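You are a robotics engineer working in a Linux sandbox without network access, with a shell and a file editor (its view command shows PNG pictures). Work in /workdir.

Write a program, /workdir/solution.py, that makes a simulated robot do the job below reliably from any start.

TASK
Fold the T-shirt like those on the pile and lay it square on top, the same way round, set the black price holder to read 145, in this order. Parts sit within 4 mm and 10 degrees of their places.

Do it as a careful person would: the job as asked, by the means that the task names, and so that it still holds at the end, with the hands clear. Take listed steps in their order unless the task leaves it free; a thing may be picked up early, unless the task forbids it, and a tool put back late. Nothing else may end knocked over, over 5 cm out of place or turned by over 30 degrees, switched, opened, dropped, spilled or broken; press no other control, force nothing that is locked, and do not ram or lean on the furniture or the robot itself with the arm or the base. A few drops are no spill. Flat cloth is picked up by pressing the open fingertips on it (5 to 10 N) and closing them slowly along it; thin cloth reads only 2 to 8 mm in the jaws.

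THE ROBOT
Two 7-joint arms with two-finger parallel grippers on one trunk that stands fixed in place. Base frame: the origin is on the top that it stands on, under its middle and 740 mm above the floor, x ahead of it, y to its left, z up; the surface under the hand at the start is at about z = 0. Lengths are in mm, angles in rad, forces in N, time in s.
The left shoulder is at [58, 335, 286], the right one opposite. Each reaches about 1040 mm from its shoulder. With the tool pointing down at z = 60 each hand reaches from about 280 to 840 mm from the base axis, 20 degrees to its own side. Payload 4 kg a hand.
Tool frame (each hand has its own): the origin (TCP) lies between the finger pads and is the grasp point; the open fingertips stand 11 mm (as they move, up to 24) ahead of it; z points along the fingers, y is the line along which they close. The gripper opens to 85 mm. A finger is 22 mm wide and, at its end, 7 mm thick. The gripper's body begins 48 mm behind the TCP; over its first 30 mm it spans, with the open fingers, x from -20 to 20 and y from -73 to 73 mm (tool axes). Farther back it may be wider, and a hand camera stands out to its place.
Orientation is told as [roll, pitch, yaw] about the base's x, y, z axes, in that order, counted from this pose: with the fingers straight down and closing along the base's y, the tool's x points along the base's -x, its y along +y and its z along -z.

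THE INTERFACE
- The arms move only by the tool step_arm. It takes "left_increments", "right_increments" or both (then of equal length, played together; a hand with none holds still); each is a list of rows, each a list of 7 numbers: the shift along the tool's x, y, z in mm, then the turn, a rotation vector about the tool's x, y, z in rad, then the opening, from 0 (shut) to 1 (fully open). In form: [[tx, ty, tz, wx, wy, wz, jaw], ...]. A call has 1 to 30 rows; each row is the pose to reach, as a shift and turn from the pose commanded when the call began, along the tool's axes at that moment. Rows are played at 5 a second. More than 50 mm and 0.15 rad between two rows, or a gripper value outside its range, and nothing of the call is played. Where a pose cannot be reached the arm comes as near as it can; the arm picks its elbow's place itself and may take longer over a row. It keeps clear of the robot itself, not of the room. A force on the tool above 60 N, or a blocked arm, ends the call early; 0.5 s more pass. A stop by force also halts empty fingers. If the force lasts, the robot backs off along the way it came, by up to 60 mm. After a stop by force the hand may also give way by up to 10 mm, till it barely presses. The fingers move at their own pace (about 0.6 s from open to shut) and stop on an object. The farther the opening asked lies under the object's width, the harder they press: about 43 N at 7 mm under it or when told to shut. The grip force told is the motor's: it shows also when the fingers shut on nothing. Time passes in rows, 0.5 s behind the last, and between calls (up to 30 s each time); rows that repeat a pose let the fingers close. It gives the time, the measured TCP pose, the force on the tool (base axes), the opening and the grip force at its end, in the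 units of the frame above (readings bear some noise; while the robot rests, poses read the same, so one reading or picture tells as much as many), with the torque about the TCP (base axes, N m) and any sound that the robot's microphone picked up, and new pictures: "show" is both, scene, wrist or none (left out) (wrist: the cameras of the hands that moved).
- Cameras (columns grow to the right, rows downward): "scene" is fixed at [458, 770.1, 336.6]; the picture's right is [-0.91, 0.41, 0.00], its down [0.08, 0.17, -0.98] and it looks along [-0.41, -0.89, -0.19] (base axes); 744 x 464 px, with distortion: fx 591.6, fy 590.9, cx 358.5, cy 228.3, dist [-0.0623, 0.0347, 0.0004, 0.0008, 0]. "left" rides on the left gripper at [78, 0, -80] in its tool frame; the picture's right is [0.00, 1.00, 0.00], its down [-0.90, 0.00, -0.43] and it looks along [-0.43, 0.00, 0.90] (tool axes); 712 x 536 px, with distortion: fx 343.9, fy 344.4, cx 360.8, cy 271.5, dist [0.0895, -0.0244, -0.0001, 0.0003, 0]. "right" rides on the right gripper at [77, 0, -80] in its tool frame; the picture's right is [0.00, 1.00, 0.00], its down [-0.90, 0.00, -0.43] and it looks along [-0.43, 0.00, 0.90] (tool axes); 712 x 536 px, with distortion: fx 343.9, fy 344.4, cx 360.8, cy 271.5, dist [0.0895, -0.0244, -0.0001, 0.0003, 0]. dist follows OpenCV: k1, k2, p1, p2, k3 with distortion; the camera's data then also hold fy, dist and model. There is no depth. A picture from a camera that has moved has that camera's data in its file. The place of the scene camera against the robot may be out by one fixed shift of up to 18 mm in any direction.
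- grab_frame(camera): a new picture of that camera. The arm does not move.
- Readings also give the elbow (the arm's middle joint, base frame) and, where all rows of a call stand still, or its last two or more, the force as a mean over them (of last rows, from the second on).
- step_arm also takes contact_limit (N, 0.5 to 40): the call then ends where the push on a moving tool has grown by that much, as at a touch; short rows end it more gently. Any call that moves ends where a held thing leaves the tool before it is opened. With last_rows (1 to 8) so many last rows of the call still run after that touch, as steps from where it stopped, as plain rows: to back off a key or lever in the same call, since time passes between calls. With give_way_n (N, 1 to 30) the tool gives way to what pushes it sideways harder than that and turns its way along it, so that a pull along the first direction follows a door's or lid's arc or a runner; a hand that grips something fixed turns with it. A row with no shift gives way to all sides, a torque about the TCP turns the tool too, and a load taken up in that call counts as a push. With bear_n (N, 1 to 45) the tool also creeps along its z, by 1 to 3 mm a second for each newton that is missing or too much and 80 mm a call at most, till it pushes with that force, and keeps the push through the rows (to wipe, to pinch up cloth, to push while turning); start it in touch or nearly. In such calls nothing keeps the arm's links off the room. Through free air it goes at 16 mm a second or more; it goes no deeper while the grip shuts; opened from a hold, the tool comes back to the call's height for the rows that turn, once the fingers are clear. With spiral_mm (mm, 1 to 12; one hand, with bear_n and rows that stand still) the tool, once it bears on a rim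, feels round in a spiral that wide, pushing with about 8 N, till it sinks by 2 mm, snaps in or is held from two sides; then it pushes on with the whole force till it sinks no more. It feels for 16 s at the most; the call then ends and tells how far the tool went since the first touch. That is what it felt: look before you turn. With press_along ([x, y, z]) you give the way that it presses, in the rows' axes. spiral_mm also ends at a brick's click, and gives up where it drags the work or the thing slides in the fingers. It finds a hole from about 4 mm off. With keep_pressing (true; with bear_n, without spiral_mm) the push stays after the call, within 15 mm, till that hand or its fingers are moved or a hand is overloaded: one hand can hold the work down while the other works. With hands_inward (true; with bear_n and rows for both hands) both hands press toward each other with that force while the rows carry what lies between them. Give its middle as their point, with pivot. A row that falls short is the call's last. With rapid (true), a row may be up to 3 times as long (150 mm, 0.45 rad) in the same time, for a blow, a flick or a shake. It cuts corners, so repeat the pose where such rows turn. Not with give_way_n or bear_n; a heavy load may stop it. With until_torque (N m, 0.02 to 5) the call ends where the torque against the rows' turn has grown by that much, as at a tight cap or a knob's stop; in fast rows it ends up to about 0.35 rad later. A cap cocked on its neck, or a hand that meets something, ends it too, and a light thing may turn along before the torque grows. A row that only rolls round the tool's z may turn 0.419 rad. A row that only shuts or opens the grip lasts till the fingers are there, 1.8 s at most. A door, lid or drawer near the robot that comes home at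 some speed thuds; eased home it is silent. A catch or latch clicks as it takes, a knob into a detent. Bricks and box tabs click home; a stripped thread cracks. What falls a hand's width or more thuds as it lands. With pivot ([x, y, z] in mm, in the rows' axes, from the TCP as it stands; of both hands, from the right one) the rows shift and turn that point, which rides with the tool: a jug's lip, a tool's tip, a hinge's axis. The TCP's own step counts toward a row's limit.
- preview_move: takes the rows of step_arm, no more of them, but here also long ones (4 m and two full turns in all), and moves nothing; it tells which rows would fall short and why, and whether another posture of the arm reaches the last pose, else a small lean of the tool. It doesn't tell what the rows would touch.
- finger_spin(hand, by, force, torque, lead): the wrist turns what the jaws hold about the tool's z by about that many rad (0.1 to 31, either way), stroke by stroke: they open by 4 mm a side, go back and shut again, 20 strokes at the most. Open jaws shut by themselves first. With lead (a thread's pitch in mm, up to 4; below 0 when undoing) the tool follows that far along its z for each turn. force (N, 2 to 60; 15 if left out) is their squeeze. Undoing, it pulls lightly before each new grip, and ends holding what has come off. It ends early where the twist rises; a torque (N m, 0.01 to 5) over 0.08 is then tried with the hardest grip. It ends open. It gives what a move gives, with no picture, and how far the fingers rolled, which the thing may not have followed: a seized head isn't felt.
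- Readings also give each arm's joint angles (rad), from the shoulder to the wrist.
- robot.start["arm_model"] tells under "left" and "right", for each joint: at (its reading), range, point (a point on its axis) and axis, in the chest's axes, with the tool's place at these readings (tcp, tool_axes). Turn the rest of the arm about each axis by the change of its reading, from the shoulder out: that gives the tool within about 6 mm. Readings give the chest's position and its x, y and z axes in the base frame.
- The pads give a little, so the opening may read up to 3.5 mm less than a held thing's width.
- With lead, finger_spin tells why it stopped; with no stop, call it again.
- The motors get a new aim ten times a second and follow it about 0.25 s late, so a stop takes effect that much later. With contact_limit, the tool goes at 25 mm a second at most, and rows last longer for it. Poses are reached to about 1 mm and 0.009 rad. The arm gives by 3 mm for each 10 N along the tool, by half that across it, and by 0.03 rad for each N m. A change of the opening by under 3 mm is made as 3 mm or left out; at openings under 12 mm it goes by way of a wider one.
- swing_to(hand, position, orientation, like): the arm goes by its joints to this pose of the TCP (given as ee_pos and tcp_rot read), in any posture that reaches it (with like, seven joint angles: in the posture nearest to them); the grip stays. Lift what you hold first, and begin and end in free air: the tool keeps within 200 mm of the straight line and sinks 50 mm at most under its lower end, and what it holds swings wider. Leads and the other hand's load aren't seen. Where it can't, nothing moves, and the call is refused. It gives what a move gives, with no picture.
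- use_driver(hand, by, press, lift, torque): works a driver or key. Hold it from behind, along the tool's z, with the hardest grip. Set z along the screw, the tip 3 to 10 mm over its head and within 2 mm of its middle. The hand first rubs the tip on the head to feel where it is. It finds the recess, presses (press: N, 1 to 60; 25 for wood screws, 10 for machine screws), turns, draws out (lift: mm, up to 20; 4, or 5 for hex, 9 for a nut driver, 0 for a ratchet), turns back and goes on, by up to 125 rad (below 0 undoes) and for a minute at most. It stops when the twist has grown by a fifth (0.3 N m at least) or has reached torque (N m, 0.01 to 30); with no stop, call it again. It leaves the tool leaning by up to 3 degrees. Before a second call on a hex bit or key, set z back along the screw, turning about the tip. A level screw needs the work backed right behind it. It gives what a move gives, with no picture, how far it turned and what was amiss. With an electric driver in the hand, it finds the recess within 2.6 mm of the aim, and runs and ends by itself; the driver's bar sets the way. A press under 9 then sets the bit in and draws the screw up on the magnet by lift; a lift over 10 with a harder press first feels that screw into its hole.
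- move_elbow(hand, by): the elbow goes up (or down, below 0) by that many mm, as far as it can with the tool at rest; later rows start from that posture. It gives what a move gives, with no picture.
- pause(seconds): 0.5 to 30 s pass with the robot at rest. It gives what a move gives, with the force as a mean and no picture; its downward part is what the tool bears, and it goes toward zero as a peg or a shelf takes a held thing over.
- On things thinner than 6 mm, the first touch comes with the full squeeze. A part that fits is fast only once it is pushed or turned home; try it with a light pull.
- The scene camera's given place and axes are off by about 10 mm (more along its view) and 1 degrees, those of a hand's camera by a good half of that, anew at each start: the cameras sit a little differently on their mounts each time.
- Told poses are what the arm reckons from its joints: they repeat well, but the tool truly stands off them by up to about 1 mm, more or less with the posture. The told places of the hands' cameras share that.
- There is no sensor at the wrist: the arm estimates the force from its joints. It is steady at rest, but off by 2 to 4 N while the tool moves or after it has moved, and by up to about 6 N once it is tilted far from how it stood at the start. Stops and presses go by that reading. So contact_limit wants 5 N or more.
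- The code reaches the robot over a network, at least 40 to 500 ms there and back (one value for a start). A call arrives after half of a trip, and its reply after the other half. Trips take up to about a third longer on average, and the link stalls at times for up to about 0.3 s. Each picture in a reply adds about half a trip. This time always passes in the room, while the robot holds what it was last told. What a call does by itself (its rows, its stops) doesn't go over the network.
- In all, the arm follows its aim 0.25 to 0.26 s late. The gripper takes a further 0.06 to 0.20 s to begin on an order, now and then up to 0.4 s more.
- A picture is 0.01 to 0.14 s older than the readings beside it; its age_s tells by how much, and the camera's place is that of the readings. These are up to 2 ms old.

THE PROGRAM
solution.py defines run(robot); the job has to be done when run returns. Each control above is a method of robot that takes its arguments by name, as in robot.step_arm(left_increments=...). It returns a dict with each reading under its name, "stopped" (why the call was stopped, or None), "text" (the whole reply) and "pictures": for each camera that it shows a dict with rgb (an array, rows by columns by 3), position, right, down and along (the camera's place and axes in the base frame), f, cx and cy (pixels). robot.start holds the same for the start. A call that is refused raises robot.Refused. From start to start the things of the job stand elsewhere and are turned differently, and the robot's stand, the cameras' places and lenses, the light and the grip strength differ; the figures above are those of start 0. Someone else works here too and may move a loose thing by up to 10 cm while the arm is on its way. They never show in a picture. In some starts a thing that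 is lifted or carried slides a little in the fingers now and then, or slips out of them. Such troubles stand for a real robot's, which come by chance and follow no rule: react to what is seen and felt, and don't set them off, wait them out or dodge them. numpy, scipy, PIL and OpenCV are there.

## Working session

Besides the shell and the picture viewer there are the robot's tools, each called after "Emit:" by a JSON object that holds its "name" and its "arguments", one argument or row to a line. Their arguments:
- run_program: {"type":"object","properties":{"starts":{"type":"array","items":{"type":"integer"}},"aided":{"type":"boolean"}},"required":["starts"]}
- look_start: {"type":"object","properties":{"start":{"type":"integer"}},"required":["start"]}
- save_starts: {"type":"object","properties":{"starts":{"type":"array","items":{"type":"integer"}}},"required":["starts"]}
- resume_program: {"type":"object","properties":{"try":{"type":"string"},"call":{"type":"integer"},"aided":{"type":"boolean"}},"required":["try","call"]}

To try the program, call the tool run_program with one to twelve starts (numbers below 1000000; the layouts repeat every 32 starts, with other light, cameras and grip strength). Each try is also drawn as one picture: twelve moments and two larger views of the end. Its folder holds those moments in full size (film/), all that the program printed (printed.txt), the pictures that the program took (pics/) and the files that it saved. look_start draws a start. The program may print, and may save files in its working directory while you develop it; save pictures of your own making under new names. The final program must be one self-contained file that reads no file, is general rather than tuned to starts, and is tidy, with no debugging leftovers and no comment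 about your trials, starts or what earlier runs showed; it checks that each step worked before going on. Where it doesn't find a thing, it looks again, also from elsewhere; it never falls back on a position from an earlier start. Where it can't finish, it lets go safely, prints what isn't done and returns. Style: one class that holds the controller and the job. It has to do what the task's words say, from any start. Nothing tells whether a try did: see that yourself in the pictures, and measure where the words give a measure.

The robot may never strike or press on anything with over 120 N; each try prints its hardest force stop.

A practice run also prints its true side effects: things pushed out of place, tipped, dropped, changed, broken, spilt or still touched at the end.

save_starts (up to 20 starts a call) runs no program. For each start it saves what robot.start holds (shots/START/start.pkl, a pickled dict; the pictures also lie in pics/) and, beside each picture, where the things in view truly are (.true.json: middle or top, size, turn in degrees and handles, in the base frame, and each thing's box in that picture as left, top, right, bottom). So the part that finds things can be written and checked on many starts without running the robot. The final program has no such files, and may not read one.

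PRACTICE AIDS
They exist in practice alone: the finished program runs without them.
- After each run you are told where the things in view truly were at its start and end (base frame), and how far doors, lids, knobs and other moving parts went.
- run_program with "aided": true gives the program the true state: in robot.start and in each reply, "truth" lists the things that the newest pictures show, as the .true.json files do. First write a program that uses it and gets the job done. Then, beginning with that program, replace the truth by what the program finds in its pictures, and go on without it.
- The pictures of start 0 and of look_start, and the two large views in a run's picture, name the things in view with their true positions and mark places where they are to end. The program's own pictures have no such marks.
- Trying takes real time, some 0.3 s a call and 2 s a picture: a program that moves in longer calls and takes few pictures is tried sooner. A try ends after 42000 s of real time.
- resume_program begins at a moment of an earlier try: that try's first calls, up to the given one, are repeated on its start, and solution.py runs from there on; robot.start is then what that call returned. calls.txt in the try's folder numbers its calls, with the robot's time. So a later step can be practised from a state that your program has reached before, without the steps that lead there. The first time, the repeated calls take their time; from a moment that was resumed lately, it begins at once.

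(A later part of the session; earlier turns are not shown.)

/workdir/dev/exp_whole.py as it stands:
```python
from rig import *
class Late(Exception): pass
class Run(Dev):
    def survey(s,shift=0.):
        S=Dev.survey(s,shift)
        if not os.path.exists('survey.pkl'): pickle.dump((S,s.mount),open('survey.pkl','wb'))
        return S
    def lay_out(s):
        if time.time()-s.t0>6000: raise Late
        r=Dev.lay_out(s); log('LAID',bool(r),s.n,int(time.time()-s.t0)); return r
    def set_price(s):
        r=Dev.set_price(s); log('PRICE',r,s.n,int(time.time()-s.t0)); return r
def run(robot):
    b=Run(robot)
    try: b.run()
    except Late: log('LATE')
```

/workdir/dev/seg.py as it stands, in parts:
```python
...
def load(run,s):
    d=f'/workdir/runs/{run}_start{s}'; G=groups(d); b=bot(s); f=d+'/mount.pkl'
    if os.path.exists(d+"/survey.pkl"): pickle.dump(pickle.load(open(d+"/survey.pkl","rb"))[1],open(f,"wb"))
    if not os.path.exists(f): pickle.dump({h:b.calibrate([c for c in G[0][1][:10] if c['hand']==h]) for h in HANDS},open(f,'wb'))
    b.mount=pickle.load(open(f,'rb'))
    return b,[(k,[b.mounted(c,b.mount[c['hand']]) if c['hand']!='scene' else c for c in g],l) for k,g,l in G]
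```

```bash
cd /workdir && grep -v grab runs/049_start224/log.txt | cut -c1-260 | sed -n '/^\[95\]/,/^\[106\]/p'; echo; grep -v grab runs/049_start224/log.txt | cut -c1-200 | sed -n '/^\[53\]/,/^\[64\]/p'; echo; grep -v grab runs/049_start227/log.txt | cut -c1-260 | sed -n '/^\[80\]/,/^\[93\]/p'; for s in 245 230 233 236; do echo $s; grep -h "INHAND\|SOUND\|SEATED\|PRICE" runs/049_start$s/log.txt | cut -c1-150; done
```

```text
[95] step t=206.4 T=210 l[392,480,329][-0.01,-0.0,-0.0]F[0,0,0]g85.2 r[-24,146,126][4.14,0.0,0.2]F[1,0,0]g84.8  
READ [(np.float32(0.94), '1', [64.0, 118.0]), (np.float32(0.93), '5', [65.0, 198.0]), (np.float32(0.93), '5', [65.0, 198.0]), (np.float32(0.86), '1', [64.0, 117.0]), (np.float32(0.3), '4', [205.0, 103.0])]
TILES {'1': array([ 63.8 , 117.52,  64.65,   4.71,  -0.  ,   0.  ]), '5': array([ 64.71, 197.55,  64.73,   4.69,   0.  ,  -0.  ])}
HOLDS [[1.69, -3.14, 0.0], [8.46, -3.14, -0.15], [10.23, -3.14, 0.15], [24.56, -3.14, -0.3]]
[97] step t=212.0 T=215 l[392,480,329][-0.01,-0.0,-0.0]F[0,0,0]g85.2 r[63,118,109][1.57,-0.0,-0.01]F[2,0,0]g25.7  
[98] step t=212.9 T=215 r[65,117,76][1.57,0.0,0.0]F[0,0,0]g25.7  
[99] step t=215.1 T=217 r[64,118,39][1.57,-0.0,0.0]F[1,0,1]g25.7  
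[100] step t=216.1 T=218 r[64,118,39][1.57,0.0,0.0]F[1,0,2]g6.0  
[101] step t=217.1 T=219 r[64,118,59][1.57,0.0,0.0]F[1,-1,-2]g6.0  
[102] step t=218.1 T=220 r[64,118,119][1.57,0.0,0.0]F[2,1,1]g0.0  
[103] step t=221.1 T=222 l[392,480,329][-0.01,-0.0,-0.0]F[0,0,0]g85.2 r[231,71,111][2.95,0.0,-0.0]F[0,0,-1]g85.2  
[105] step t=224.4 T=224 l[392,480,329][-0.01,-0.0,-0.0]F[0,0,0]g85.2 r[201,51,111][1.38,-0.0,-0.0]F[0,1,0]g85.2  
[107] step t=227.9 T=227 l[392,480,329][-0.01,-0.0,-0.0]F[0,0,0]g85.2 r[183,80,111][-0.19,-0.0,-0.0]F[1,-1,-1]g85.2  
[108] swin t=230.2 T=229 r[183,80,111][-0.19,0.0,0.0]F[0,0,-1]g85.2  
[110] step t=233.9 T=231 l[392,480,329][-0.01,-0.0,0.0]F[0,0,0]g85.2 r[226,97,110][-1.76,0.0,-0.21]F[1,-1,1]g85.2  
HOLDER (array([206.27,  75.45,  32.58,   6.09,   0.04,   0.02]), np.float64(0.5957871209052829))
[112] step t=237.8 T=237 l[392,480,329][-0.01,-0.0,-0.0]F[0,0,0]g85.2 r[170,136,186][-1.58,-0.15,-0.19]F[2,0,-1]g85.2  
[114] step t=241.6 T=240 l[392,480,329][-0.01,-0.0,-0.0]F[0,0,0]g85.2 r[161,157,189][-0.01,-0.15,-0.0]F[0,0,0]g85.2  
[116] step t=245.3 T=243 l[392,480,329][-0.01,-0.0,-0.0]F[0,0,0]g85.2 r[171,179,187][1.56,-0.15,0.2]F[-1,-2,-1]g85.2  
[118] step t=252.9 T=248 l[392,480,329][-0.01,-0.0,-0.0]F[1,0,0]g85.2 r[138,121,201][3.08,-0.14,-0.0]F[1,-1,0]g85.2  
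[119] step t=253.7 T=249 l[392,480,329][-0.01,-0.0,-0.0]F[0,0,0]g85.2 r[119,157,190][3.13,-0.15,0.0]F[1,0,-1]g85.2  
[120] swin t=257.0 T=251 r[119,158,190][3.13,-0.15,0.0]F[1,1,0]g85.2  
[122] step t=264.5 T=261 l[392,480,329][-0.01,-0.0,0.0]F[0,0,0]g85.2 r[-18,202,130][4.13,-0.2,0.01]F[0,-1,1]g85.2  
[124] step t=267.0 T=263 l[392,480,329][-0.01,-0.0,-0.0]F[0,0,0]g85.2 r[-17,198,131][3.12,-0.2,-0.0]F[1,2,0]g85.2  
[126] step t=269.6 T=266 l[392,480,329][-0.01,-0.0,-0.0]F[0,0,0]g85.2 r[-19,196,131][2.12,-0.2,0.0]F[0,0,-2]g85.2  
READ [(np.float32(0.94), '5', [65.0, 198.0]), (np.float32(0.93), '5', [65.0, 198.0]), (np.float32(0.32), '4', [205.0, 102.0]), (np.float32(0.22), '5', [205.0, 102.0]), (0.0, '5', [205.0, 102.0])]
[128] step t=276.6 T=271 l[392,480,329][-0.01,-0.0,-0.0]F[0,0,0]g85.2 r[224,11,192][1.17,-0.14,0.0]F[-1,-1,1]g85.2  
[129] step t=279.0 T=272 l[392,480,329][-0.01,-0.0,0.0]F[0,0,0]g85.2 r[149,193,131][0.98,-0.19,-0.0]F[-1,0,0]g85.2  
[131] step t=281.5 T=275 l[392,480,329][-0.01,-0.0,-0.0]F[0,0,0]g85.2 r[145,196,130][-0.02,-0.2,-0.0]F[-1,0,-1]g85.2  
[132] swin t=284.5 T=276 r[145,196,130][-0.02,-0.2,0.0]F[2,-1,0]g85.2  
[134] step t=287.0 T=279 l[392,480,329][-0.01,-0.0,-0.0]F[0,0,0]g85.2 r[148,200,130][-1.02,-0.2,-0.0]F[0,0,0]g85.2  
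READ [(np.float32(0.94), '5', [65.0, 198.0]), (np.float32(0.93), '5', [65.0, 198.0]), (np.float32(0.32), '4', [205.0, 102.0]), (np.float32(0.28), '4', [205.0, 102.0]), (0.0, '5', [205.0, 102.0])]
TILES {'5': array([ 64.58, 197.6 ,  64.92,   4.69,   0.  ,  -0.  ])}
HOLDS [[8.36, -3.14, 0.3], [19.73, -3.14, 0.15], [33.65, -3.14, 0.0], [51.24, -3.14, -0.15]]
[136] step t=294.7 T=284 l[392,480,329][-0.01,-0.0,-0.0]F[0,0,0]g85.2 r[143,59,161][1.26,0.24,0.0]F[0,0,0]g25.2  
[137] step t=296.1 T=285 l[392,480,329][-0.01,-0.0,0.0]F[0,0,0]g85.2 r[65,198,108][1.55,0.3,0.0]F[1,-1,-1]g25.2  
[138] step t=296.9 T=286 r[65,197,78][1.55,0.31,0.0]F[2,1,0]g25.2  
[139] step t=299.8 T=288 r[64,198,38][1.55,0.31,0.0]F[1,1,0]g25.2  
[140] step t=301.0 T=289 r[64,198,38][1.55,0.3,-0.0]F[1,1,0]g6.0  
[141] step t=302.2 T=290 r[64,198,59][1.55,0.3,0.0]F[-1,0,-2]g6.0  
[142] step t=303.3 T=292 r[65,197,119][1.55,0.3,0.0]F[0,1,1]g6.0  
[143] step t=306.3 T=295 r[257,64,127][2.95,0.34,-0.02]F[0,2,0]g6.0  
INHAND [-2.4  0.6 27. ] -11.0 3 6.0
[144] step t=307.7 T=296 r[256,65,94][2.95,0.34,-0.02]F[2,1,1]g6.0  
[145] step t=311.1 T=300 r[253,66,48][2.95,0.34,-0.02]F[0,-2,2]g6.0 stopped in row 14 (right hand): the force on the tool changed by as much as was asked; the commanded pose now lies on the row's line, as far along as the tool got stopped in row 14 (right hand
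SOUND (0.0, 0.0, array([-0.54,  0.01,  1.22]))
[146] step t=312.2 T=301 r[254,66,48][2.95,0.34,-0.02]F[0,-2,1]g14.8  
[147] step t=313.8 T=303 r[257,64,118][2.95,0.34,-0.02]F[0,0,0]g14.8  
[148] step t=315.0 T=304 l[392,480,329][-0.01,-0.0,0.0]F[0,0,0]g85.2 r[230,70,111][2.95,0.01,-0.0]F[2,0,1]g84.8  
[149] swin t=317.8 T=306 r[230,71,111][2.95,0.0,-0.0]F[0,-2,0]g84.8  
[151] step t=321.1 T=309 l[392,480,329][-0.01,-0.0,-0.0]F[0,0,0]g85.2 r[202,51,111][1.38,-0.0,-0.0]F[0,1,0]g84.8  
[153] step t=324.5 T=311 l[392,480,329][-0.01,-0.0,0.0]F[0,0,0]g85.2 r[181,80,110][-0.19,-0.0,0.0]F[1,-1,0]g84.8  
[154] swin t=327.2 T=313 r[182,80,111][-0.19,0.0,-0.0]F[0,-1,1]g84.8  
[156] step t=331.0 T=316 l[392,480,329][-0.01,-0.0,0.0]F[0,0,0]g85.2 r[226,97,109][-1.77,0.0,-0.21]F[1,-2,0]g84.8  
HOLDER (array([208.74,  75.1 ,  31.88,   6.1 ,   0.06,   0.  ]), np.float64(0.5655942038389502))
[158] step t=334.8 T=321 l[392,480,329][-0.01,-0.0,0.0]F[0,0,0]g85.2 r[169,136,187][-1.57,-0.15,-0.19]F[0,0,-1]g84.8  
[160] step t=338.6 T=324 l[392,480,329][-0.01,-0.0,-0.0]F[0,0,0]g85.2 r[162,157,190][-0.01,-0.15,0.0]F[0,-1,-1]g84.8  
[162] step t=342.3 T=327 l[392,480,329][-0.01,-0.0,0.0]F[0,0,0]g85.2 r[170,178,187][1.56,-0.15,0.2]F[1,-1,1]g84.8  
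[164] step t=349.1 T=332 l[392,480,329][-0.01,-0.0,0.0]F[0,0,0]g85.2 r[136,122,199][3.08,-0.14,0.0]F[0,0,0]g84.8  
[165] step t=349.9 T=333 l[392,480,329][-0.01,-0.0,0.0]F[0,0,0]g85.2 r[121,158,189][3.12,-0.15,0.0]F[-1,-1,0]g84.8  
[166] swin t=352.5 T=334 r[119,158,191][3.13,-0.15,0.0]F[0,-1,0]g84.8  
[168] step t=364.4 T=347 l[392,480,329][-0.01,-0.0,-0.0]F[0,0,0]g85.2 r[199,114,156][1.51,-0.17,-0.0]F[0,-2,1]g84.8  
[169] step t=365.4 T=348 l[392,480,329][-0.01,-0.0,-0.0]F[0,0,0]g85.2 r[172,186,133][1.4,-0.2,-0.0]F[1,0,1]g84.8  
[171] step t=367.9 T=351 l[392,480,329][-0.01,-0.0,0.0]F[0,0,0]g85.2 r[169,189,133][0.4,-0.2,0.01]F[2,1,1]g84.8  
[173] step t=370.5 T=353 l[392,480,329][-0.01,-0.0,0.0]F[0,0,0]g85.2 r[169,192,132][-0.6,-0.2,-0.0]F[0,0,0]g84.8  
READ [(np.float32(0.27), '5', [96.0, 158.0]), (np.float32(0.23), '1', [55.0, 36.0]), (np.float32(0.15), '1', [56.0, 36.0]), (np.float32(0.07), '4', [94.0, 157.0]), (np.float32(0.06), '4', [96.0, 158.0])]
[175] step t=376.5 T=358 l[392,480,329][-0.01,-0.0,0.0]F[0,0,0]g85.2 r[19,120,132][2.54,-0.2,-0.0]F[1,0,0]g84.8  
[177] step t=379.0 T=360 l[392,480,329][-0.01,-0.0,-0.0]F[0,0,0]g85.2 r[20,126,132][3.54,-0.2,0.0]F[1,0,-1]g84.8  
[179] step t=382.0 T=363 l[392,480,329][-0.01,-0.0,0.0]F[0,0,0]g85.2 r[2,149,129][4.54,-0.0,0.2]F[2,-1,-2]g84.8  
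[180] swin t=384.2 T=364 r[3,149,128][4.54,-0.0,0.2]F[1,-1,0]g84.8  
READ [(np.float32(0.27), '4', [94.0, 157.0]), (np.float32(0.24), '4', [96.0, 158.0]), (np.float32(0.23), '1', [55.0, 36.0]), (np.float32(0.15), '1', [56.0, 36.0]), (np.float32(0.07), '4', [94.0, 157.0])]
TILES {}
[182] step t=391.0 T=369 l[403,312,377][-0.94,-0.0,0.0]F[0,0,-2]g85.2 r[218,-138,310][0.87,-0.0,0.17]F[1,-1,0]g84.8  
[183] step t=395.6 T=372 l[410,201,411][-1.57,0.01,0.0]F[2,1,-2]g85.2 r[361,-329,431][-1.57,0.0,0.15]F[1,1,0]g84.8  
[186] step t=398.9 T=376 l[380,130,329][-0.6,-0.11,0.3]F[3,0,-4]g85.2 r[360,-400,329][-0.59,-0.1,-0.3]F[2,-1,0]g84.8  
[189] step t=401.3 T=378 l[461,100,370][0.0,-0.0,0.0]F[1,-1,-2]g85.2 r[460,-481,371][0.0,-0.0,0.0]F[-1,0,0]g84.8  
[192] step t=404.2 T=381 l[429,99,331][0.8,0.35,-0.01]F[1,0,-2]g85.2 r[430,-420,330][0.8,0.35,-0.01]F[2,-1,0]g84.8  
[195] step t=407.1 T=384 l[380,121,410][1.57,0.0,-0.1]F[1,1,-1]g85.2 r[411,-399,410][1.57,0.0,-0.0]F[1,0,0]g84.8  
[198] step t=418.2 T=399 l[391,481,330][-0.0,-0.0,-0.0]F[2,1,-2]g85.2 r[411,-400,411][1.56,0.0,-0.0]F[1,0,0]g84.8  
[199] step t=422.3 T=401 l[391,480,329][-0.0,0.0,0.0]F[2,2,-2]g85.2 r[231,68,110][2.96,0.0,0.0]F[0,0,0]g84.8  
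[201] step t=426.4 T=404 l[391,480,329][-0.0,0.0,0.0]F[2,2,-2]g85.2 r[204,52,109][1.39,-0.0,0.0]F[0,1,1]g84.8  
[203] step t=429.8 T=407 l[391,480,329][-0.0,0.0,0.0]F[2,2,-2]g85.2 r[184,79,111][-0.18,0.0,0.0]F[1,1,-1]g84.8  
[204] swin t=432.3 T=408 r[185,79,110][-0.18,0.0,0.0]F[1,0,1]g84.8  
[206] step t=436.0 T=411 l[391,480,329][-0.0,0.0,0.0]F[2,1,-2]g85.2 r[228,97,108][-1.76,-0.0,-0.2]F[1,-2,0]g84.8  
HOLDER (array([208.62,  74.98,  32.53,   6.1 ,   0.04,   0.  ]), np.float64(0.5547231172517809))
[208] step t=443.0 T=418 l[391,480,329][-0.0,0.0,0.0]F[2,2,-2]g85.2 r[391,-480,331][0.0,-0.01,-0.0]F[1,1,-1]g84.8  
[209] step t=447.2 T=421 l[192,-6,141][-0.76,-0.2,-0.0]F[0,-1,-2]g85.2 r[391,-479,331][0.0,-0.01,-0.0]F[1,1,-1]g84.8  
[211] step t=450.5 T=424 l[195,-6,138][-1.75,-0.2,-0.0]F[1,0,-1]g85.2 r[391,-479,331][0.0,-0.01,-0.0]F[1,1,-1]g84.8  
[213] step t=453.0 T=426 l[198,-7,141][-2.75,-0.21,0.0]F[0,1,-2]g85.2 r[391,-479,331][0.0,-0.01,-0.0]F[1,1,-1]g84.8  
SEATED {'1': (np.float32(0.022695104), '1'), '4': (np.float32(0.94188166), '4'), '5': (np.float32(0.9422703), '5')}
[215] step t=458.6 T=430 l[393,480,328][0.0,0.0,-0.0]F[0,-2,-1]g85.2 r[391,-479,331][0.0,-0.01,-0.0]F[1,1,-1]g84.8  
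[216] step t=463.5 T=434 l[393,479,328][-0.0,0.0,0.0]F[1,-1,0]g85.2 r[230,96,111][-1.75,-0.01,-0.2]F[-1,0,-2]g84.8  
[218] step t=468.0 T=437 l[393,479,328][-0.0,0.0,0.0]F[1,-1,0]g85.2 r[184,81,110][-0.18,0.0,-0.0]F[1,0,0]g84.8  
[220] step t=471.3 T=440 l[393,479,328][-0.0,0.0,0.0]F[1,-2,0]g85.2 r[204,50,111][1.39,-0.0,0.0]F[0,1,0]g84.8  
[221] swin t=473.3 T=441 r[204,50,110][1.39,0.0,0.0]F[1,0,-1]g84.8  
[223] step t=476.6 T=444 l[393,479,328][-0.0,0.0,0.0]F[1,-1,0]g85.2 r[233,71,111][2.96,-0.0,0.0]F[-1,0,1]g84.8  
HOLDER (array([208.39,  74.97,  33.19,   6.1 ,   0.04,   0.01]), np.float64(0.5553651408101117))
[225] step t=480.7 T=450 l[393,479,328][-0.0,0.0,0.0]F[1,-1,0]g85.2 r[118,158,190][3.13,-0.15,0.0]F[1,1,1]g84.8  
[227] step t=488.3 T=455 l[393,479,328][-0.0,0.0,0.0]F[1,-2,-1]g85.2 r[187,140,197][1.62,-0.14,0.19]F[0,-1,0]g84.8  
[228] step t=489.1 T=456 l[393,479,328][-0.01,0.0,0.0]F[0,-1,-1]g85.2 r[171,179,187][1.56,-0.15,0.2]F[0,-2,1]g84.8  
[230] step t=493.6 T=459 l[393,479,328][-0.0,0.0,0.0]F[1,-1,-1]g85.2 r[160,158,189][-0.01,-0.15,0.0]F[2,0,0]g84.8  
[232] step t=497.4 T=462 l[393,479,328][-0.0,0.0,0.0]F[0,-1,-1]g85.2 r[170,138,188][-1.58,-0.15,-0.2]F[0,0,0]g84.8  
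[234] step t=507.2 T=474 l[393,479,328][-0.0,0.0,0.0]F[0,-1,-1]g85.2 r[203,185,128][0.57,-0.2,-0.0]F[1,0,0]g84.8  
[236] step t=509.8 T=476 l[393,479,328][-0.0,0.0,0.0]F[0,-1,-1]g85.2 r[205,184,130][1.57,-0.2,0.0]F[2,0,0]g84.8  
[238] step t=512.3 T=478 l[393,479,328][-0.0,0.0,0.0]F[0,-1,-1]g85.2 r[209,185,128][2.57,-0.2,0.0]F[2,1,-1]g84.8  
READ [(np.float32(0.4), '4', [96.0, 158.0]), (np.float32(0.32), '4', [96.0, 158.0]), (np.float32(0.22), '5', [206.0, 103.0]), (np.float32(0.17), '5', [98.0, 154.0]), (np.float32(0.14), '5', [205.0, 103.0])]
[240] step t=515.2 T=481 l[393,479,328][-0.0,0.0,0.0]F[0,-1,-1]g85.2 r[209,20,129][3.71,-0.2,0.0]F[2,2,-1]g84.8  
[241] swin t=517.4 T=482 r[209,20,129][3.72,-0.2,0.0]F[4,-1,-3]g84.8  
[243] step t=524.1 T=487 l[393,479,328][-0.0,0.0,0.0]F[1,-1,-1]g85.2 r[203,20,129][0.03,-0.2,0.0]F[0,-1,-2]g84.8  
[244] step t=525.7 T=488 l[393,479,328][-0.0,0.0,0.0]F[0,-1,-1]g85.2 r[202,20,130][-0.57,-0.2,0.0]F[1,0,-1]g84.8  
[245] swin t=528.9 T=490 r[202,20,129][-0.57,-0.2,-0.0]F[-2,0,-1]g84.8  
[247] step t=531.6 T=492 l[393,479,328][-0.0,0.0,0.0]F[0,-1,-1]g85.2 r[206,22,130][-1.57,-0.2,0.0]F[0,-1,0]g84.8  
READ [(np.float32(0.4), '4', [96.0, 158.0]), (np.float32(0.32), '4', [96.0, 158.0]), (np.float32(0.28), '5', [206.0, 103.0]), (np.float32(0.22), '5', [206.0, 103.0]), (np.float32(0.17), '5', [98.0, 154.0])]
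TILES {}
[249] step t=535.0 T=495 l[425,200,425][-1.58,-0.0,-0.0]F[0,0,-2]g85.2 r[375,-332,444][-1.57,-0.0,0.15]F[0,1,-1]g84.8  
[252] step t=538.2 T=498 l[396,130,345][-0.59,-0.1,0.3]F[1,0,-2]g85.2 r[375,-399,345][-0.6,-0.1,-0.3]F[1,0,0]g84.8  
[253] swin t=541.7 T=500 r[375,-400,345][-0.6,-0.1,-0.3]F[1,-1,0]g84.8  
[256] step t=544.2 T=503 l[475,100,385][0.0,-0.0,-0.0]F[0,0,0]g85.2 r[475,-480,385][0.0,-0.0,-0.0]F[-1,1,-1]g84.8  
[259] step t=547.0 T=506 l[445,100,346][0.8,0.35,0.0]F[1,1,-2]g85.2 r[446,-420,345][0.8,0.35,-0.0]F[1,1,0]g84.8  
[262] step t=549.9 T=509 l[395,119,425][1.57,-0.0,-0.1]F[0,0,-3]g85.2 r[425,-400,425][1.57,0.0,0.0]F[0,0,0]g84.8  
[265] step t=561.0 T=524 l[389,481,329][-0.0,0.0,-0.01]F[2,0,-2]g85.2 r[425,-400,425][1.57,0.0,0.0]F[0,0,0]g84.8  
[266] step t=565.4 T=527 l[389,480,329][-0.0,0.0,-0.01]F[2,0,-2]g85.2 r[234,69,110][2.96,-0.0,0.01]F[0,-1,0]g84.8  
[267] swin t=568.8 T=529 r[233,70,112][2.96,0.0,0.0]F[-1,0,0]g84.8  
[269] step t=572.1 T=531 l[389,480,329][0.0,0.0,-0.0]F[2,-1,-3]g85.2 r[204,51,112][1.39,0.0,0.0]F[1,0,-2]g84.8  
[271] step t=575.5 T=534 l[389,480,329][0.0,-0.0,-0.0]F[2,0,-2]g85.2 r[184,80,112][-0.18,0.0,0.0]F[0,1,1]g84.8  
[272] swin t=578.5 T=536 r[184,79,112][-0.19,0.0,-0.0]F[1,-2,0]g84.8  
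[274] step t=582.2 T=539 l[389,480,329][0.0,0.0,-0.0]F[2,0,-3]g85.2 r[228,97,110][-1.75,0.0,-0.2]F[1,-1,1]g84.8  
HOLDER (array([208.36,  75.05,  32.1 ,   6.1 ,   0.05,   0.  ]), np.float64(0.5571487978324))
[276] step t=589.8 T=546 l[389,480,329][0.0,0.0,-0.0]F[2,0,-2]g85.2 r[391,-480,328][0.0,-0.0,0.01]F[1,2,0]g84.8  
[277] step t=594.0 T=549 l[194,-5,138][-0.75,-0.2,0.0]F[0,0,-1]g85.2 r[391,-480,328][0.0,-0.0,0.01]F[1,2,0]g84.8  
[279] step t=597.4 T=551 l[196,-5,139][-1.76,-0.2,-0.0]F[-1,0,-2]g85.2 r[390,-481,328][0.0,-0.0,0.01]F[1,2,-1]g84.8  
[281] step t=600.7 T=554 l[198,-8,139][-2.75,-0.2,0.0]F[2,0,-2]g85.2 r[390,-481,328][0.0,0.0,0.0]F[1,2,-1]g84.8  
SEATED {'1': (np.float32(0.010764398), '5'), '4': (np.float32(0.94062155), '4'), '5': (np.float32(0.9447808), '5')}
[283] step t=606.2 T=558 l[390,480,328][-0.0,-0.0,-0.0]F[1,-1,-2]g85.2 r[390,-481,328][0.0,0.0,0.0]F[1,2,-1]g84.8  
[284] step t=611.2 T=560 l[390,480,329][-0.0,0.0,-0.0]F[0,0,-1]g85.2 r[228,97,109][-1.75,-0.0,-0.2]F[2,0,0]g84.8  
[286] step t=615.7 T=563 l[390,480,329][-0.0,0.0,-0.0]F[0,0,-1]g85.2 r[184,80,110][-0.19,0.0,0.0]F[2,0,1]g84.8  
[288] step t=619.0 T=566 l[390,480,329][-0.0,0.0,-0.0]F[0,0,-1]g85.2 r[204,51,110][1.39,0.0,-0.0]F[1,0,-1]g84.8  
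[290] step t=622.3 T=568 l[390,480,329][-0.0,0.0,-0.0]F[0,0,-1]g85.2 r[234,70,111][2.95,0.0,0.0]F[0,1,-1]g84.8  
[291] swin t=625.2 T=570 r[233,70,111][2.96,0.0,0.0]F[-1,-1,-2]g84.8  
HOLDER (array([207.96,  74.97,  32.05,   2.96,  -0.04,  -0.01]), np.float64(0.5608894264000704))
< truncated lines 141-373 >
...263] step t=568.7 T=535 l[388,480,330][0.01,0.0,-0.0]F[2,-1,3]g85.2 r[265,82,112][3.03,0.0,0.0]F[3,0,-1]g85.2  
[265] step t=572.1 T=537 l[388,480,330][0.01,0.0,-0.0]F[2,-1,3]g85.2 r[237,61,113][1.46,0.0,0.0]F[2,0,1]g85.2  
[267] step t=575.5 T=540 l[388,480,330][0.01,0.0,-0.0]F[2,-1,3]g85.2 r[215,87,112][-0.1,0.0,0.0]F[2,0,0]g85.2  
[268] swin t=578.1 T=542 r[216,87,112][-0.11,-0.0,-0.0]F[1,-1,0]g85.2  
[270] step t=582.0 T=545 l[388,480,330][0.01,0.0,-0.0]F[2,-1,3]g85.2 r[258,109,111][-1.67,0.0,-0.19]F[3,0,-1]g85.2  
HOLDER (array([239.18,  84.67,  31.76,   4.6 ,   0.06,  -0.02]), np.float64(0.534704194276795))
[272] step t=591.5 T=553 l[388,480,330][0.01,0.0,-0.0]F[2,-1,3]g85.2 r[167,89,138][1.7,-0.18,-0.02]F[1,0,0]g85.2  
[273] step t=592.7 T=554 l[388,480,330][0.01,0.0,-0.0]F[2,-1,3]g85.2 r[156,88,140][2.04,-0.2,-0.0]F[2,2,0]g85.2  
[274] swin t=594.8 T=555 r[157,87,141][2.04,-0.2,-0.0]F[2,1,-2]g85.2  
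[276] step t=597.4 T=558 l[388,480,330][0.0,0.0,0.0]F[2,-1,3]g85.2 r[159,91,140][3.04,-0.2,-0.0]F[3,-1,-3]g85.2  
[278] step t=600.0 T=560 l[388,480,330][0.01,0.0,-0.0]F[2,-1,3]g85.2 r[158,94,141][4.04,-0.2,-0.0]F[0,1,-2]g85.2  
SEATED {'1': (np.float32(-0.033899814), '5'), '4': (np.float32(0.9466458), '4'), '5': (np.float32(0.92040634), '5')}
[280] step t=602.8 T=562 l[388,480,330][0.01,0.0,-0.0]F[2,-1,3]g85.2 r[264,81,110][3.02,-0.0,0.0]F[1,0,0]g85.2  
[282] step t=606.2 T=565 l[388,480,330][0.01,0.0,0.0]F[2,-1,3]g85.2 r[236,60,110][1.47,0.0,0.0]F[1,1,0]g85.2  
[284] step t=609.6 T=568 l[388,480,330][0.01,0.0,0.0]F[2,-1,3]g85.2 r[215,87,111][-0.11,0.0,0.0]F[1,1,-1]g85.2  
[285] swin t=611.9 T=569 r[215,87,110][-0.11,-0.0,-0.0]F[0,2,0]g85.2  
[287] step t=615.7 T=572 l[388,480,330][0.01,0.0,0.0]F[2,-1,3]g85.2 r[257,108,109][-1.68,-0.0,-0.2]F[1,2,0]g85.2  
HOLDER (array([239.37,  85.01,  32.48,   4.61,   0.05,  -0.02]), np.float64(0.5335950193287333))
[289] step t=620.9 T=578 l[388,480,330][0.01,0.0,-0.0]F[2,-1,3]g85.2 r[167,107,183][-1.45,-0.35,-0.0]F[2,0,-1]g85.2  
[291] step t=625.5 T=581 l[388,480,330][0.01,0.0,-0.0]F[2,-1,3]g85.2 r[182,160,190][0.1,-0.15,-0.0]F[2,0,-1]g85.2  
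[293] step t=629.3 T=584 l[388,480,330][0.01,0.0,-0.0]F[2,-1,3]g85.2 r[188,182,187][1.69,-0.15,0.2]F[2,-2,1]g85.2  
[295] step t=637.0 T=589 l[388,480,330][0.01,0.0,-0.0]F[2,-1,3]g85.2 r[158,119,199][3.2,-0.14,-0.0]F[2,-1,0]g85.2  
[296] step t=638.0 T=590 l[388,480,330][0.0,0.0,-0.0]F[2,-1,3]g85.2 r[140,156,191][3.25,-0.15,-0.0]F[1,2,-1]g85.2  
[297] swin t=641.3 T=592 r[140,156,189][3.25,-0.15,-0.0]F[2,1,-1]g85.2  
[299] step t=653.3 T=604 l[388,480,330][0.01,0.0,-0.0]F[2,-1,3]g85.2 r[211,116,159][1.65,-0.18,0.0]F[1,0,0]g85.2  
[300] step t=654.3 T=604 l[388,480,330][0.0,0.0,-0.0]F[2,-1,3]g85.2 r[185,188,133][1.54,-0.2,-0.0]F[1,1,1]g85.2  
[302] step t=656.9 T=607 l[388,480,330][0.01,0.0,-0.0]F[2,-1,3]g85.2 r[182,190,135][0.54,-0.2,0.0]F[2,1,1]g85.2  
[304] step t=659.5 T=609 l[388,480,330][0.01,0.0,-0.0]F[2,-1,3]g85.2 r[182,193,133][-0.45,-0.2,0.0]F[2,0,1]g85.2  
READ [(np.float32(0.47), '4', [253.0, 269.0]), (np.float32(0.43), '4', [253.0, 269.0]), (np.float32(0.34), '4', [253.0, 269.0]), (np.float32(0.33), '4', [253.0, 269.0]), (np.float32(0.28), '1', [114.0, 149.0])]
[306] step t=665.5 T=613 l[388,480,330][0.01,0.0,0.0]F[2,-1,3]g85.2 r[44,101,134][2.69,-0.2,0.0]F[1,2,-1]g85.2  
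[308] step t=668.3 T=616 l[388,480,330][0.01,0.0,0.0]F[2,-1,3]g85.2 r[34,121,131][3.69,-0.2,0.2]F[1,-1,-3]g85.2  
[309] swin t=670.2 T=617 r[34,121,132][3.69,-0.2,0.2]F[0,-1,0]g85.2  
[311] step t=677.0 T=621 l[388,480,330][0.01,0.0,-0.0]F[2,-1,3]g85.2 r[50,112,132][0.24,-0.2,-0.06]F[1,1,1]g85.2  
[312] step t=680.8 T=623 l[388,480,330][0.01,0.0,-0.0]F[2,-1,3]g85.2 r[58,107,132][-1.6,-0.2,-0.2]F[1,1,-2]g85.2  
[313] swin t=684.5 T=626 r[58,107,132][-1.6,-0.19,-0.2]F[2,1,-1]g85.2  
READ [(np.float32(0.47), '4', [253.0, 269.0]), (np.float32(0.43), '4', [253.0, 269.0]), (np.float32(0.34), '4', [253.0, 269.0]), (np.float32(0.33), '4', [253.0, 269.0]), (np.float32(0.17), '4', [114.0, 149.0])]
TILES {}
[315] step t=688.7 T=629 l[440,199,440][-1.57,0.0,0.0]F[1,-1,0]g85.2 r[390,-333,457][-1.57,-0.01,0.15]F[2,1,-1]g85.2  
[318] step t=692.1 T=632 l[410,130,360][-0.6,-0.1,0.3]F[2,-1,2]g85.2 r[390,-401,360][-0.6,-0.1,-0.3]F[0,3,-1]g85.2  
[319] swin t=695.3 T=634 r[390,-400,360][-0.6,-0.1,-0.3]F[2,1,-2]g85.2  
[322] step t=698.0 T=637 l[490,100,401][-0.0,-0.0,0.01]F[0,0,1]g85.2 r[490,-481,401][0.0,0.01,-0.0]F[1,1,-3]g85.2  
[325] step t=700.9 T=639 l[460,99,360][0.8,0.35,-0.01]F[2,-2,3]g85.2 r[460,-419,360][0.8,0.35,-0.0]F[2,0,0]g85.2  
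[328] step t=703.9 T=642 l[410,121,440][1.57,0.01,-0.09]F[3,0,3]g85.2 r[441,-400,441][1.57,0.0,0.0]F[2,2,0]g85.2  
[331] step t=715.6 T=657 l[391,478,329][0.0,0.0,0.0]F[1,-1,3]g85.2 r[441,-400,441][1.57,0.0,0.0]F[2,2,0]g85.2  
[332] step t=719.9 T=660 l[391,478,329][0.0,0.0,0.0]F[1,-1,3]g85.2 r[263,81,112][3.03,0.0,0.0]F[1,1,-1]g85.2  
[333] swin t=723.3 T=661 r[264,82,110][3.03,-0.0,0.0]F[3,-1,-1]g85.2  
[335] step t=726.7 T=664 l[391,478,329][0.0,0.0,0.0]F[1,-1,3]g85.2 r[237,61,111][1.47,0.0,0.0]F[2,1,0]g85.2  
[337] step t=730.2 T=667 l[391,478,329][0.0,0.0,0.0]F[1,-1,3]g85.2 r[215,88,111][-0.1,0.0,0.0]F[2,-1,1]g85.2  
[338] swin t=733.1 T=669 r[215,88,111][-0.11,0.0,-0.0]F[2,2,-1]g85.2  
[340] step t=736.9 T=671 l[391,478,329][0.0,0.0,-0.0]F[1,-1,3]g85.2 r[258,107,109][-1.67,-0.0,-0.2]F[0,3,-2]g85.2  
HOLDER (array([239.25,  84.77,  33.41,   4.61,   0.05,  -0.02]), np.float64(0.5438428432393381))
[342] step t=746.2 T=680 l[391,478,329][0.0,0.0,0.0]F[1,-1,3]g85.2 r[166,90,139][1.7,-0.18,-0.02]F[1,0,-1]g85.2  
[343] step t=747.4 T=681 l[391,478,329][0.0,0.0,0.0]F[1,-1,3]g85.2 r[157,88,143][2.03,-0.2,0.0]F[2,2,-1]g85.2  
[344] swin t=749.5 T=682 r[157,88,142][2.03,-0.2,-0.0]F[2,2,-1]g85.2  
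[346] step t=752.1 T=685 l[391,478,329][0.0,0.0,-0.0]F[1,-1,3]g85.2 r[159,91,143][3.04,-0.2,0.0]F[1,-1,0]g85.2  
[348] step t=754.7 T=687 l[391,478,329][0.0,0.0,-0.0]F[1,-1,3]g85.2 r[158,94,143][4.03,-0.2,-0.0]F[1,1,-2]g85.2  
SEATED {'1': (np.float32(-0.030997902), '5'), '4': (np.float32(0.9492922), '4'), '5': (np.float32(0.9410844), '5')}
[350] step t=757.6 T=689 l[391,478,329][0.0,0.0,0.0]F[1,-1,3]g85.2 r[264,82,111][3.03,0.0,0.0]F[1,1,0]g85.2  
[352] step t=761.0 T=692 l[391,478,329][0.0,0.0,0.0]F[1,-1,3]g85.2 r[236,61,112][1.47,0.01,0.0]F[1,1,0]g85.2  
[354] step t=764.4 T=695 l[391,478,329][0.0,0.0,0.0]F[1,-1,3]g85.2 r[215,87,112][-0.11,0.0,0.0]F[1,0,1]g85.2  
[355] swin t=766.6 T=696 r[215,87,112][-0.1,0.0,-0.0]F[1,1,0]g85.2  
[357] step t=770.5 T=699 l[391,478,329][0.0,-0.0,-0.0]F[1,-1,3]g85.2 r[258,108,110][-1.68,-0.0,-0.2]F[2,1,0]g85.2  
HOLDER (array([239.09,  84.72,  32.02,   4.61,   0.06,  -0.02]), np.float64(0.5347945149585784))
[359] step t=774.7 T=705 l[391,478,329][0.0,0.0,0.0]F[1,-1,3]g85.2 r[192,140,186][-1.45,-0.15,-0.2]F[2,1,-2]g85.2  
[361] step t=778.5 T=708 l[391,478,329][0.0,0.0,0.0]F[1,-1,3]g85.2 r[182,159,188][0.12,-0.15,-0.0]F[3,1,1]g85.2  
[363] step t=782.4 T=711 l[391,478,329][0.0,0.0,0.0]F[1,-1,3]g85.2 r[189,181,185][1.69,-0.15,0.2]F[2,2,-1]g85.2  
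[365] step t=789.2 T=715 l[391,478,329][0.0,0.0,0.0]F[1,-1,3]g85.2 r[155,118,198][3.21,-0.14,0.01]F[1,0,0]g85.2  
[366] step t=790.2 T=716 l[391,478,329][0.0,0.0,0.0]F[0,-1,3]g85.2 r[140,155,190][3.26,-0.15,-0.01]F[3,0,-1]g85.2  
[367] swin t=792.9 T=718 r[139,154,189][3.26,-0.15,0.0]F[2,0,0]g85.2  
[369] step t=801.1 T=728 l[391,478,329][0.0,0.0,0.0]F[1,-1,3]g85.2 r[23,141,128][4.57,-0.0,0.2]F[0,0,0]g85.2  
[371] step t=803.9 T=730 l[391,478,329][0.0,-0.0,-0.0]F[0,-1,3]g85.2 r[34,134,132][3.58,-0.2,0.2]F[2,1,0]g85.2  
[373] step t=806.8 T=733 l[391,478,329][0.0,-0.0,-0.0]F[1,-1,3]g85.2 r[41,113,133][2.57,-0.2,-0.0]F[2,0,0]g85.2  
READ [(np.float32(0.27), '4', [114.0, 152.0]), (np.float32(0.23), '4', [117.0, 155.0]), (0.0, '5', [117.0, 155.0]), (np.float32(-0.03), '1', [114.0, 152.0])]
[375] step t=809.6 T=735 l[391,478,329][0.0,0.0,-0.0]F[1,-1,3]g85.2 r[190,185,134][1.43,-0.21,-0.0]F[-1,0,-1]g85.2  
[377] step t=812.2 T=737 l[391,478,329][0.0,-0.0,-0.0]F[1,-1,3]g85.2 r[188,186,133][0.44,-0.2,-0.0]F[1,1,0]g85.2  
[378] swin t=814.5 T=738 r[188,186,133][0.43,-0.2,-0.0]F[3,0,-2]g85.2  
[380] step t=817.1 T=741 l[391,478,329][0.0,-0.0,-0.0]F[0,-1,3]g85.2 r[186,190,132][-0.56,-0.2,-0.0]F[2,0,-1]g85.2  
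READ [(np.float32(0.27), '4', [114.0, 152.0]), (np.float32(0.23), '4', [117.0, 155.0]), (np.float32(0.13), '1', [117.0, 155.0]), (np.float32(0.07), '4', [114.0, 152.0])]
TILES {}
[382] step t=821.8 T=744 l[454,201,455][-1.57,0.0,0.01]F[2,0,2]g85.2 r[405,-330,475][-1.57,0.0,0.15]F[1,-1,-1]g85.2  
[385] step t=825.4 T=747 l[424,130,375][-0.6,-0.1,0.3]F[1,0,2]g85.2 r[404,-399,374][-0.6,-0.1,-0.3]F[1,2,2]g85.2  
[386] swin t=829.1 T=750 r[405,-400,375][-0.6,-0.1,-0.3]F[2,0,-1]g85.2  
[389] step t=831.8 T=753 l[506,100,415][-0.0,0.0,-0.0]F[2,-1,2]g85.2 r[505,-480,415][0.0,0.0,0.0]F[2,0,-2]g85.2  
[392] step t=834.7 T=756 l[475,100,375][0.8,0.35,0.0]F[3,1,3]g85.2 r[474,-420,376][0.8,0.35,-0.0]F[3,1,0]g85.2  
[393] swin t=837.5 T=758 l[475,100,375][0.8,0.35,0.0]F[2,-1,2]g85.2  
[396] step t=840.5 T=761 l[425,121,455][1.57,-0.0,-0.1]F[2,0,1]g85.2 r[456,-401,455][1.57,-0.0,-0.0]F[2,0,0]g85.2  
[399] step t=852.0 T=775 l[390,479,329][0.0,-0.0,-0.0]F[1,0,1]g85.2 r[455,-401,455][1.57,-0.0,-0.0]F[2,-1,0]g85.2  
[400] step t=855.6 T=778 l[390,479,329][0.0,0.0,-0.0]F[1,0,1]g85.2 r[262,84,112][3.03,0.0,-0.0]F[0,0,0]g85.2  
[401] swin t=858.3 T=780 r[264,82,111][3.03,0.0,-0.0]F[1,1,1]g85.2  
[403] step t=861.7 T=782 l[390,479,329][0.0,-0.0,-0.0]F[1,0,1]g85.2 r[237,60,110][1.46,0.0,0.0]F[2,1,1]g85.2  
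[405] step t=865.0 T=786 l[390,479,329][0.0,-0.0,-0.0]F[1,1,2]g85.2 r[214,88,111][-0.11,0.0,0.0]F[2,0,-1]g85.2  
[406] swin t=868.0 T=788 r[215,88,110][-0.11,0.0,0.0]F[1,0,0]g85.2  
[408] step t=871.8 T=791 l[390,479,329][0.0,-0.0,-0.0]F[1,0,1]g85.2 r[257,107,109][-1.67,-0.0,-0.2]F[3,1,-1]g85.2  
HOLDER (array([239.25,  84.97,  33.45,   4.61,   0.04,  -0.02]), np.float64(0.5183480333916444))
[410] step t=881.2 T=800 l[390,479,329][0.0,-0.0,-0.0]F[1,0,1]g85.2 r[166,90,141][1.7,-0.18,-0.01]F[0,0,0]g85.2  
[411] step t=882.4 T=801 l[390,479,329][0.0,-0.0,-0.0]F[1,0,1]g85.2 r[157,88,142][2.04,-0.2,-0.0]F[1,0,0]g85.2  
[412] swin t=884.5 T=803 r[157,88,143][2.04,-0.2,-0.0]F[2,-1,-1]g85.2  
[414] step t=887.1 T=805 l[390,479,329][0.0,-0.0,-0.0]F[1,1,1]g85.2 r[159,91,142][3.04,-0.2,0.0]F[2,0,0]g85.2  
[416] step t=889.7 T=808 l[390,479,329][0.0,0.0,-0.0]F[1,0,1]g85.2 r[158,95,143][4.03,-0.2,-0.0]F[3,0,0]g85.2  
SEATED {'1': (np.float32(-0.03342511), '5'), '4': (np.float32(0.9507173), '4'), '5': (np.float32(0.94356126), '5')}
PRICE False 417 808
Not done: the holder does not read 145
[418] step t=896.6 T=813 l[391,479,330][0.0,0.0,-0.0]F[2,0,2]g85.2 r[356,-399,302][0.57,-0.03,0.0]F[2,1,0]g85.2  
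[419] step t=898.4 T=814 l[390,480,330][0.0,0.0,-0.0]F[2,1,2]g85.2 r[391,-480,330][-0.0,-0.0,-0.0]F[1,1,0]g85.2  
245
INHAND [-1.1  0.1 27. ] -41.0 3 6.1
SOUND (0.0, 0.0, array([ 0.4 ,  0.31, 14.31]))
SOUND (0, 7, array([ 0.05,  6.51, 14.42]))
SOUND (0, 0, array([ 0.52,  0.4 , 14.52]))
SOUND (2.5, 0, array([ 2.48, -1.15, 12.06]))
SOUND (-2.5, 0, array([-1.97,  0.45, 13.52]))
SOUND (5, 0, array([ 5.17,  0.3 , 12.48]))
SOUND (-5, 0, array([-4.92, -0.  , 14.2 ]))
SOUND (0, 2.2, array([ 0.51,  2.56, 14.16]))
SOUND (2.5, 2.2, array([ 2.98,  2.25, 12.65]))
SOUND (-2.5, 2.2, array([-2.49,  2.24, 14.24]))
SOUND (5, 2.2, array([5.11, 1.66, 0.2 ]))
INHAND [-0.9 -0.1 27.6] -41.0 2 6.1
SOUND (0.0, 0.0, array([-0.03,  0.63, 14.22]))
SOUND (0, 7, array([ 0.38,  6.74, 14.25]))
SOUND (0, 0, array([-0.44,  0.28, 14.2 ]))
SOUND (2.5, 0, array([ 3.11,  0.43, 14.44]))
SOUND (-2.5, 0, array([-2.54, -1.26, 12.69]))
SOUND (5, 0, array([ 5.2 ,  0.36, 14.62]))
SOUND (-5, 0, array([-5.44,  0.2 , 14.31]))
SOUND (0, 2.2, array([-0.29,  2.33, 14.14]))
SOUND (2.5, 2.2, array([ 2.92,  2.75, 14.37]))
SOUND (-2.5, 2.2, array([-2.07,  2.42, 14.38]))
SOUND (5, 2.2, array([ 5.39,  2.55, 14.26]))
SOUND (-5, 2.2, array([-5.5 ,  1.91, 14.14]))
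SOUND (0, -2.2, array([ 0.54, -1.68,  0.29]))
INHAND [-1.1  0.5 26.9] -41.0 2 6.1
SOUND (0.0, 0.0, array([-0.11,  0.7 , 14.88]))
SOUND (0, 7, array([ 0.07,  6.62, 14.98]))
SOUND (0, 0, array([ 0.27,  0.87, 14.8 ]))
SOUND (2.5, 0, array([ 2.58, -0.85,  1.03]))
SEATED {'1': (np.float32(0.65612024), '1'), '4': (np.float32(0.7309454), '4'), '5': (np.float32(0.9303455), '5')}
PRICE True 207 450
230
INHAND [ 0.1  0.4 27.7] 171.0 1 5.9
SOUND (0.0, 0.0, array([ 1.05,  0.44, 12.08]))
SOUND (0, 7, array([-0.23,  6.51, 13.43]))
SOUND (0, 0, array([ 0.68,  0.2 , 12.37]))
SOUND (2.5, 0, array([ 1.61,  0.37, 11.39]))
SOUND (-2.5, 0, array([-2.  , -0.47, 13.42]))
SOUND (5, 0, array([ 5.86,  0.15, -0.63]))
INHAND [-0.1 -0.1 27.4] 171.0 2 5.9
SOUND (0.0, 0.0, array([ 0.83, -0.68, 13.52]))
SOUND (0, 7, array([-0.01,  6.83, 13.37]))
SOUND (0, 0, array([-0.21, -0.27, 13.49]))
SOUND (2.5, 0, array([ 3.42, -0.3 , 13.58]))
SOUND (-2.5, 0, array([-3.09,  0.28, 13.12]))
SOUND (5, 0, array([ 4.98,  1.09, 11.51]))
SOUND (-5, 0, array([-5.57, -0.14, 13.36]))
SOUND (0, 2.2, array([ 0.92,  2.23, -0.8 ]))
INHAND [ 0.3  0.1 28.1] 171.0 1 5.9
SOUND (0.0, 0.0, array([ 0.81,  0.11, 13.08]))
SOUND (0, 7, array([-0.49,  7.25, 14.2 ]))
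SOUND (0, 0, array([ 0.96, -0.13, 13.08]))
SOUND (2.5, 0, array([2.61, 0.05, 0.53]))
SEATED {'1': (np.float32(0.95064646), '1'), '4': (np.float32(0.9403949), '4'), '5': (np.float32(0.9370859), '5')}
PRICE True 166 352
233
INHAND [ 0.3  0.4 27. ] 33.0 3 6.0
SOUND (0.0, 0.0, array([-0.02, -0.22, 13.88]))
SOUND (0, 7, array([ 0.09,  7.92, 13.85]))
SOUND (0, 0, array([-0.19, -0.76, 13.77]))
SOUND (2.5, 0, array([ 2.71,  0.11, 13.98]))
SOUND (-2.5, 0, array([-2.61, -0.51, 12.17]))
SOUND (5, 0, array([ 4.61,  0.67, 13.91]))
SOUND (-5, 0, array([-5.46, -0.63, -0.03]))
INHAND [ 0.2  0.2 27.7] 33.0 3 6.0
SOUND (0.0, 0.0, array([-0.84, -0.93, 13.31]))
SOUND (0, 7, array([-0.5 ,  6.64, 14.37]))
SOUND (0, 0, array([-0.29,  0.53, 13.92]))
SOUND (2.5, 0, array([ 2.59, -0.37, 13.97]))
SOUND (-2.5, 0, array([-3.15, -0.37,  0.01]))
INHAND [ 1.  -0.2 26.7] 32.0 3 6.0
SOUND (0.0, 0.0, array([ 0.16, -1.31, 12.47]))
SOUND (0, 7, array([-0.59,  6.84, 13.03]))
SOUND (0, 0, array([ 0.48, -0.68, 12.48]))
SOUND (2.5, 0, array([ 3.03, -0.5 , 12.65]))
SOUND (-2.5, 0, array([-3.04, -0.25,  9.24]))
SOUND (5, 0, array([ 5.6 , -0.21, 12.46]))
SOUND (-5, 0, array([-5.45, -0.05, -1.17]))
SEATED {'1': (np.float32(0.84959525), '1'), '4': (np.float32(0.79602957), '4'), '5': (np.float32(0.9370553), '5')}
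PRICE True 166 328
236
INHAND [ 0.1 -0.3 26.6] 104.0 4 6.0
SOUND (0.0, 0.0, array([ 0.1 ,  0.63, -0.17]))
INHAND [ 0.2 -0.  27.4] 105.0 4 6.0
SOUND (0.0, 0.0, array([ 0.16, -0.03,  0.48]))
INHAND [ 0.1  0.1 26.2] 104.0 4 6.0
SOUND (0.0, 0.0, array([0.01, 0.43, 0.98]))
SEATED {'1': (np.float32(0.95018536), '1'), '4': (np.float32(0.9465563), '4'), '5': (np.float32(0.92824084), '5')}
PRICE True 144 278
```

```bash
cd /workdir
cat tools_mont.py | head -30; cd runs; python3 - <<'EOF'
import pickle,glob,cv2,numpy as np
ims=[]
for s,ns in((224,(159,161,163)),(227,(290,292,294))):
    row=[]
    for n in ns:
        c,t,now=pickle.load(open(glob.glob(f'049_start{s}/m{n:03d}_*.pkl')[0],'rb')); row.append(cv2.resize(c['rgb'][...,::-1],None,fx=.8,fy=.8))
    print([ {k:v for k,v in x.items() if k in('centre','size','yaw','tilt','foot_top_z')} for x in t if x['name'] in('number tile','number board')])
    ims.append(np.hstack(row))
cv2.imwrite('/workdir/view/a.jpg',np.vstack(ims))
EOF
```

```text
import sys, cv2, numpy as np
def mont(files, out, cols=3, w=None):
    ims=[cv2.imread(f) if isinstance(f,str) else f for f in files]
    if w: ims=[cv2.resize(i,(w,int(i.shape[0]*w/i.shape[1])),interpolation=cv2.INTER_AREA) for i in ims]
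    H=max(i.shape[0] for i in ims); W=max(i.shape[1] for i in ims)
    rows=(len(ims)+cols-1)//cols
    M=np.zeros((rows*H,cols*W,3),np.uint8)
    for k,i in enumerate(ims):
        M[k//cols*H:k//cols*H+i.shape[0],k%cols*W:k%cols*W+i.shape[1]]=i
    cv2.imwrite(out,M)
if __name__=='__main__':
    mont(sys.argv[4:],sys.argv[1],int(sys.argv[2]),int(sys.argv[3]) or None)
[{'centre': [11.0, 108.0, 6.0], 'size': [36.0, 6.0, 58.0], 'yaw': 150.0, 'tilt': 87, 'foot_top_z': [0.0, 12.0]}, {'centre': [208.0, 75.0, 46.0], 'size': [36.0, 6.0, 58.0], 'yaw': -10.0, 'tilt': 1, 'foot_top_z': [16.0, 75.0]}, {'centre': [255.0, 66.0, 45.0], 'size': [36.0, 6.0, 58.0], 'yaw': -11.0, 'tilt': 1, 'foot_top_z': [15.0, 74.0]}, {'centre': [139.0, 156.0, 8.0], 'size': [170.0, 200.0, 16.0], 'yaw': -91.0, 'tilt': 0, 'foot_top_z': [0.0, 16.0]}]
[{'centre': [187.0, 140.0, 9.0], 'size': [36.0, 6.0, 58.0], 'yaw': -105.0, 'tilt': 90, 'foot_top_z': [6.0, 12.0]}, {'centre': [238.0, 83.0, 45.0], 'size': [36.0, 6.0, 58.0], 'yaw': -96.0, 'tilt': 2, 'foot_top_z': [15.0, 75.0]}, {'centre': [234.0, 37.0, 43.0], 'size': [36.0, 6.0, 58.0], 'yaw': -96.0, 'tilt': 2, 'foot_top_z': [14.0, 73.0]}, {'centre': [159.0, 157.0, 8.0], 'size': [170.0, 200.0, 16.0], 'yaw': -84.0, 'tilt': 0, 'foot_top_z': [0.0, 16.0]}]
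```

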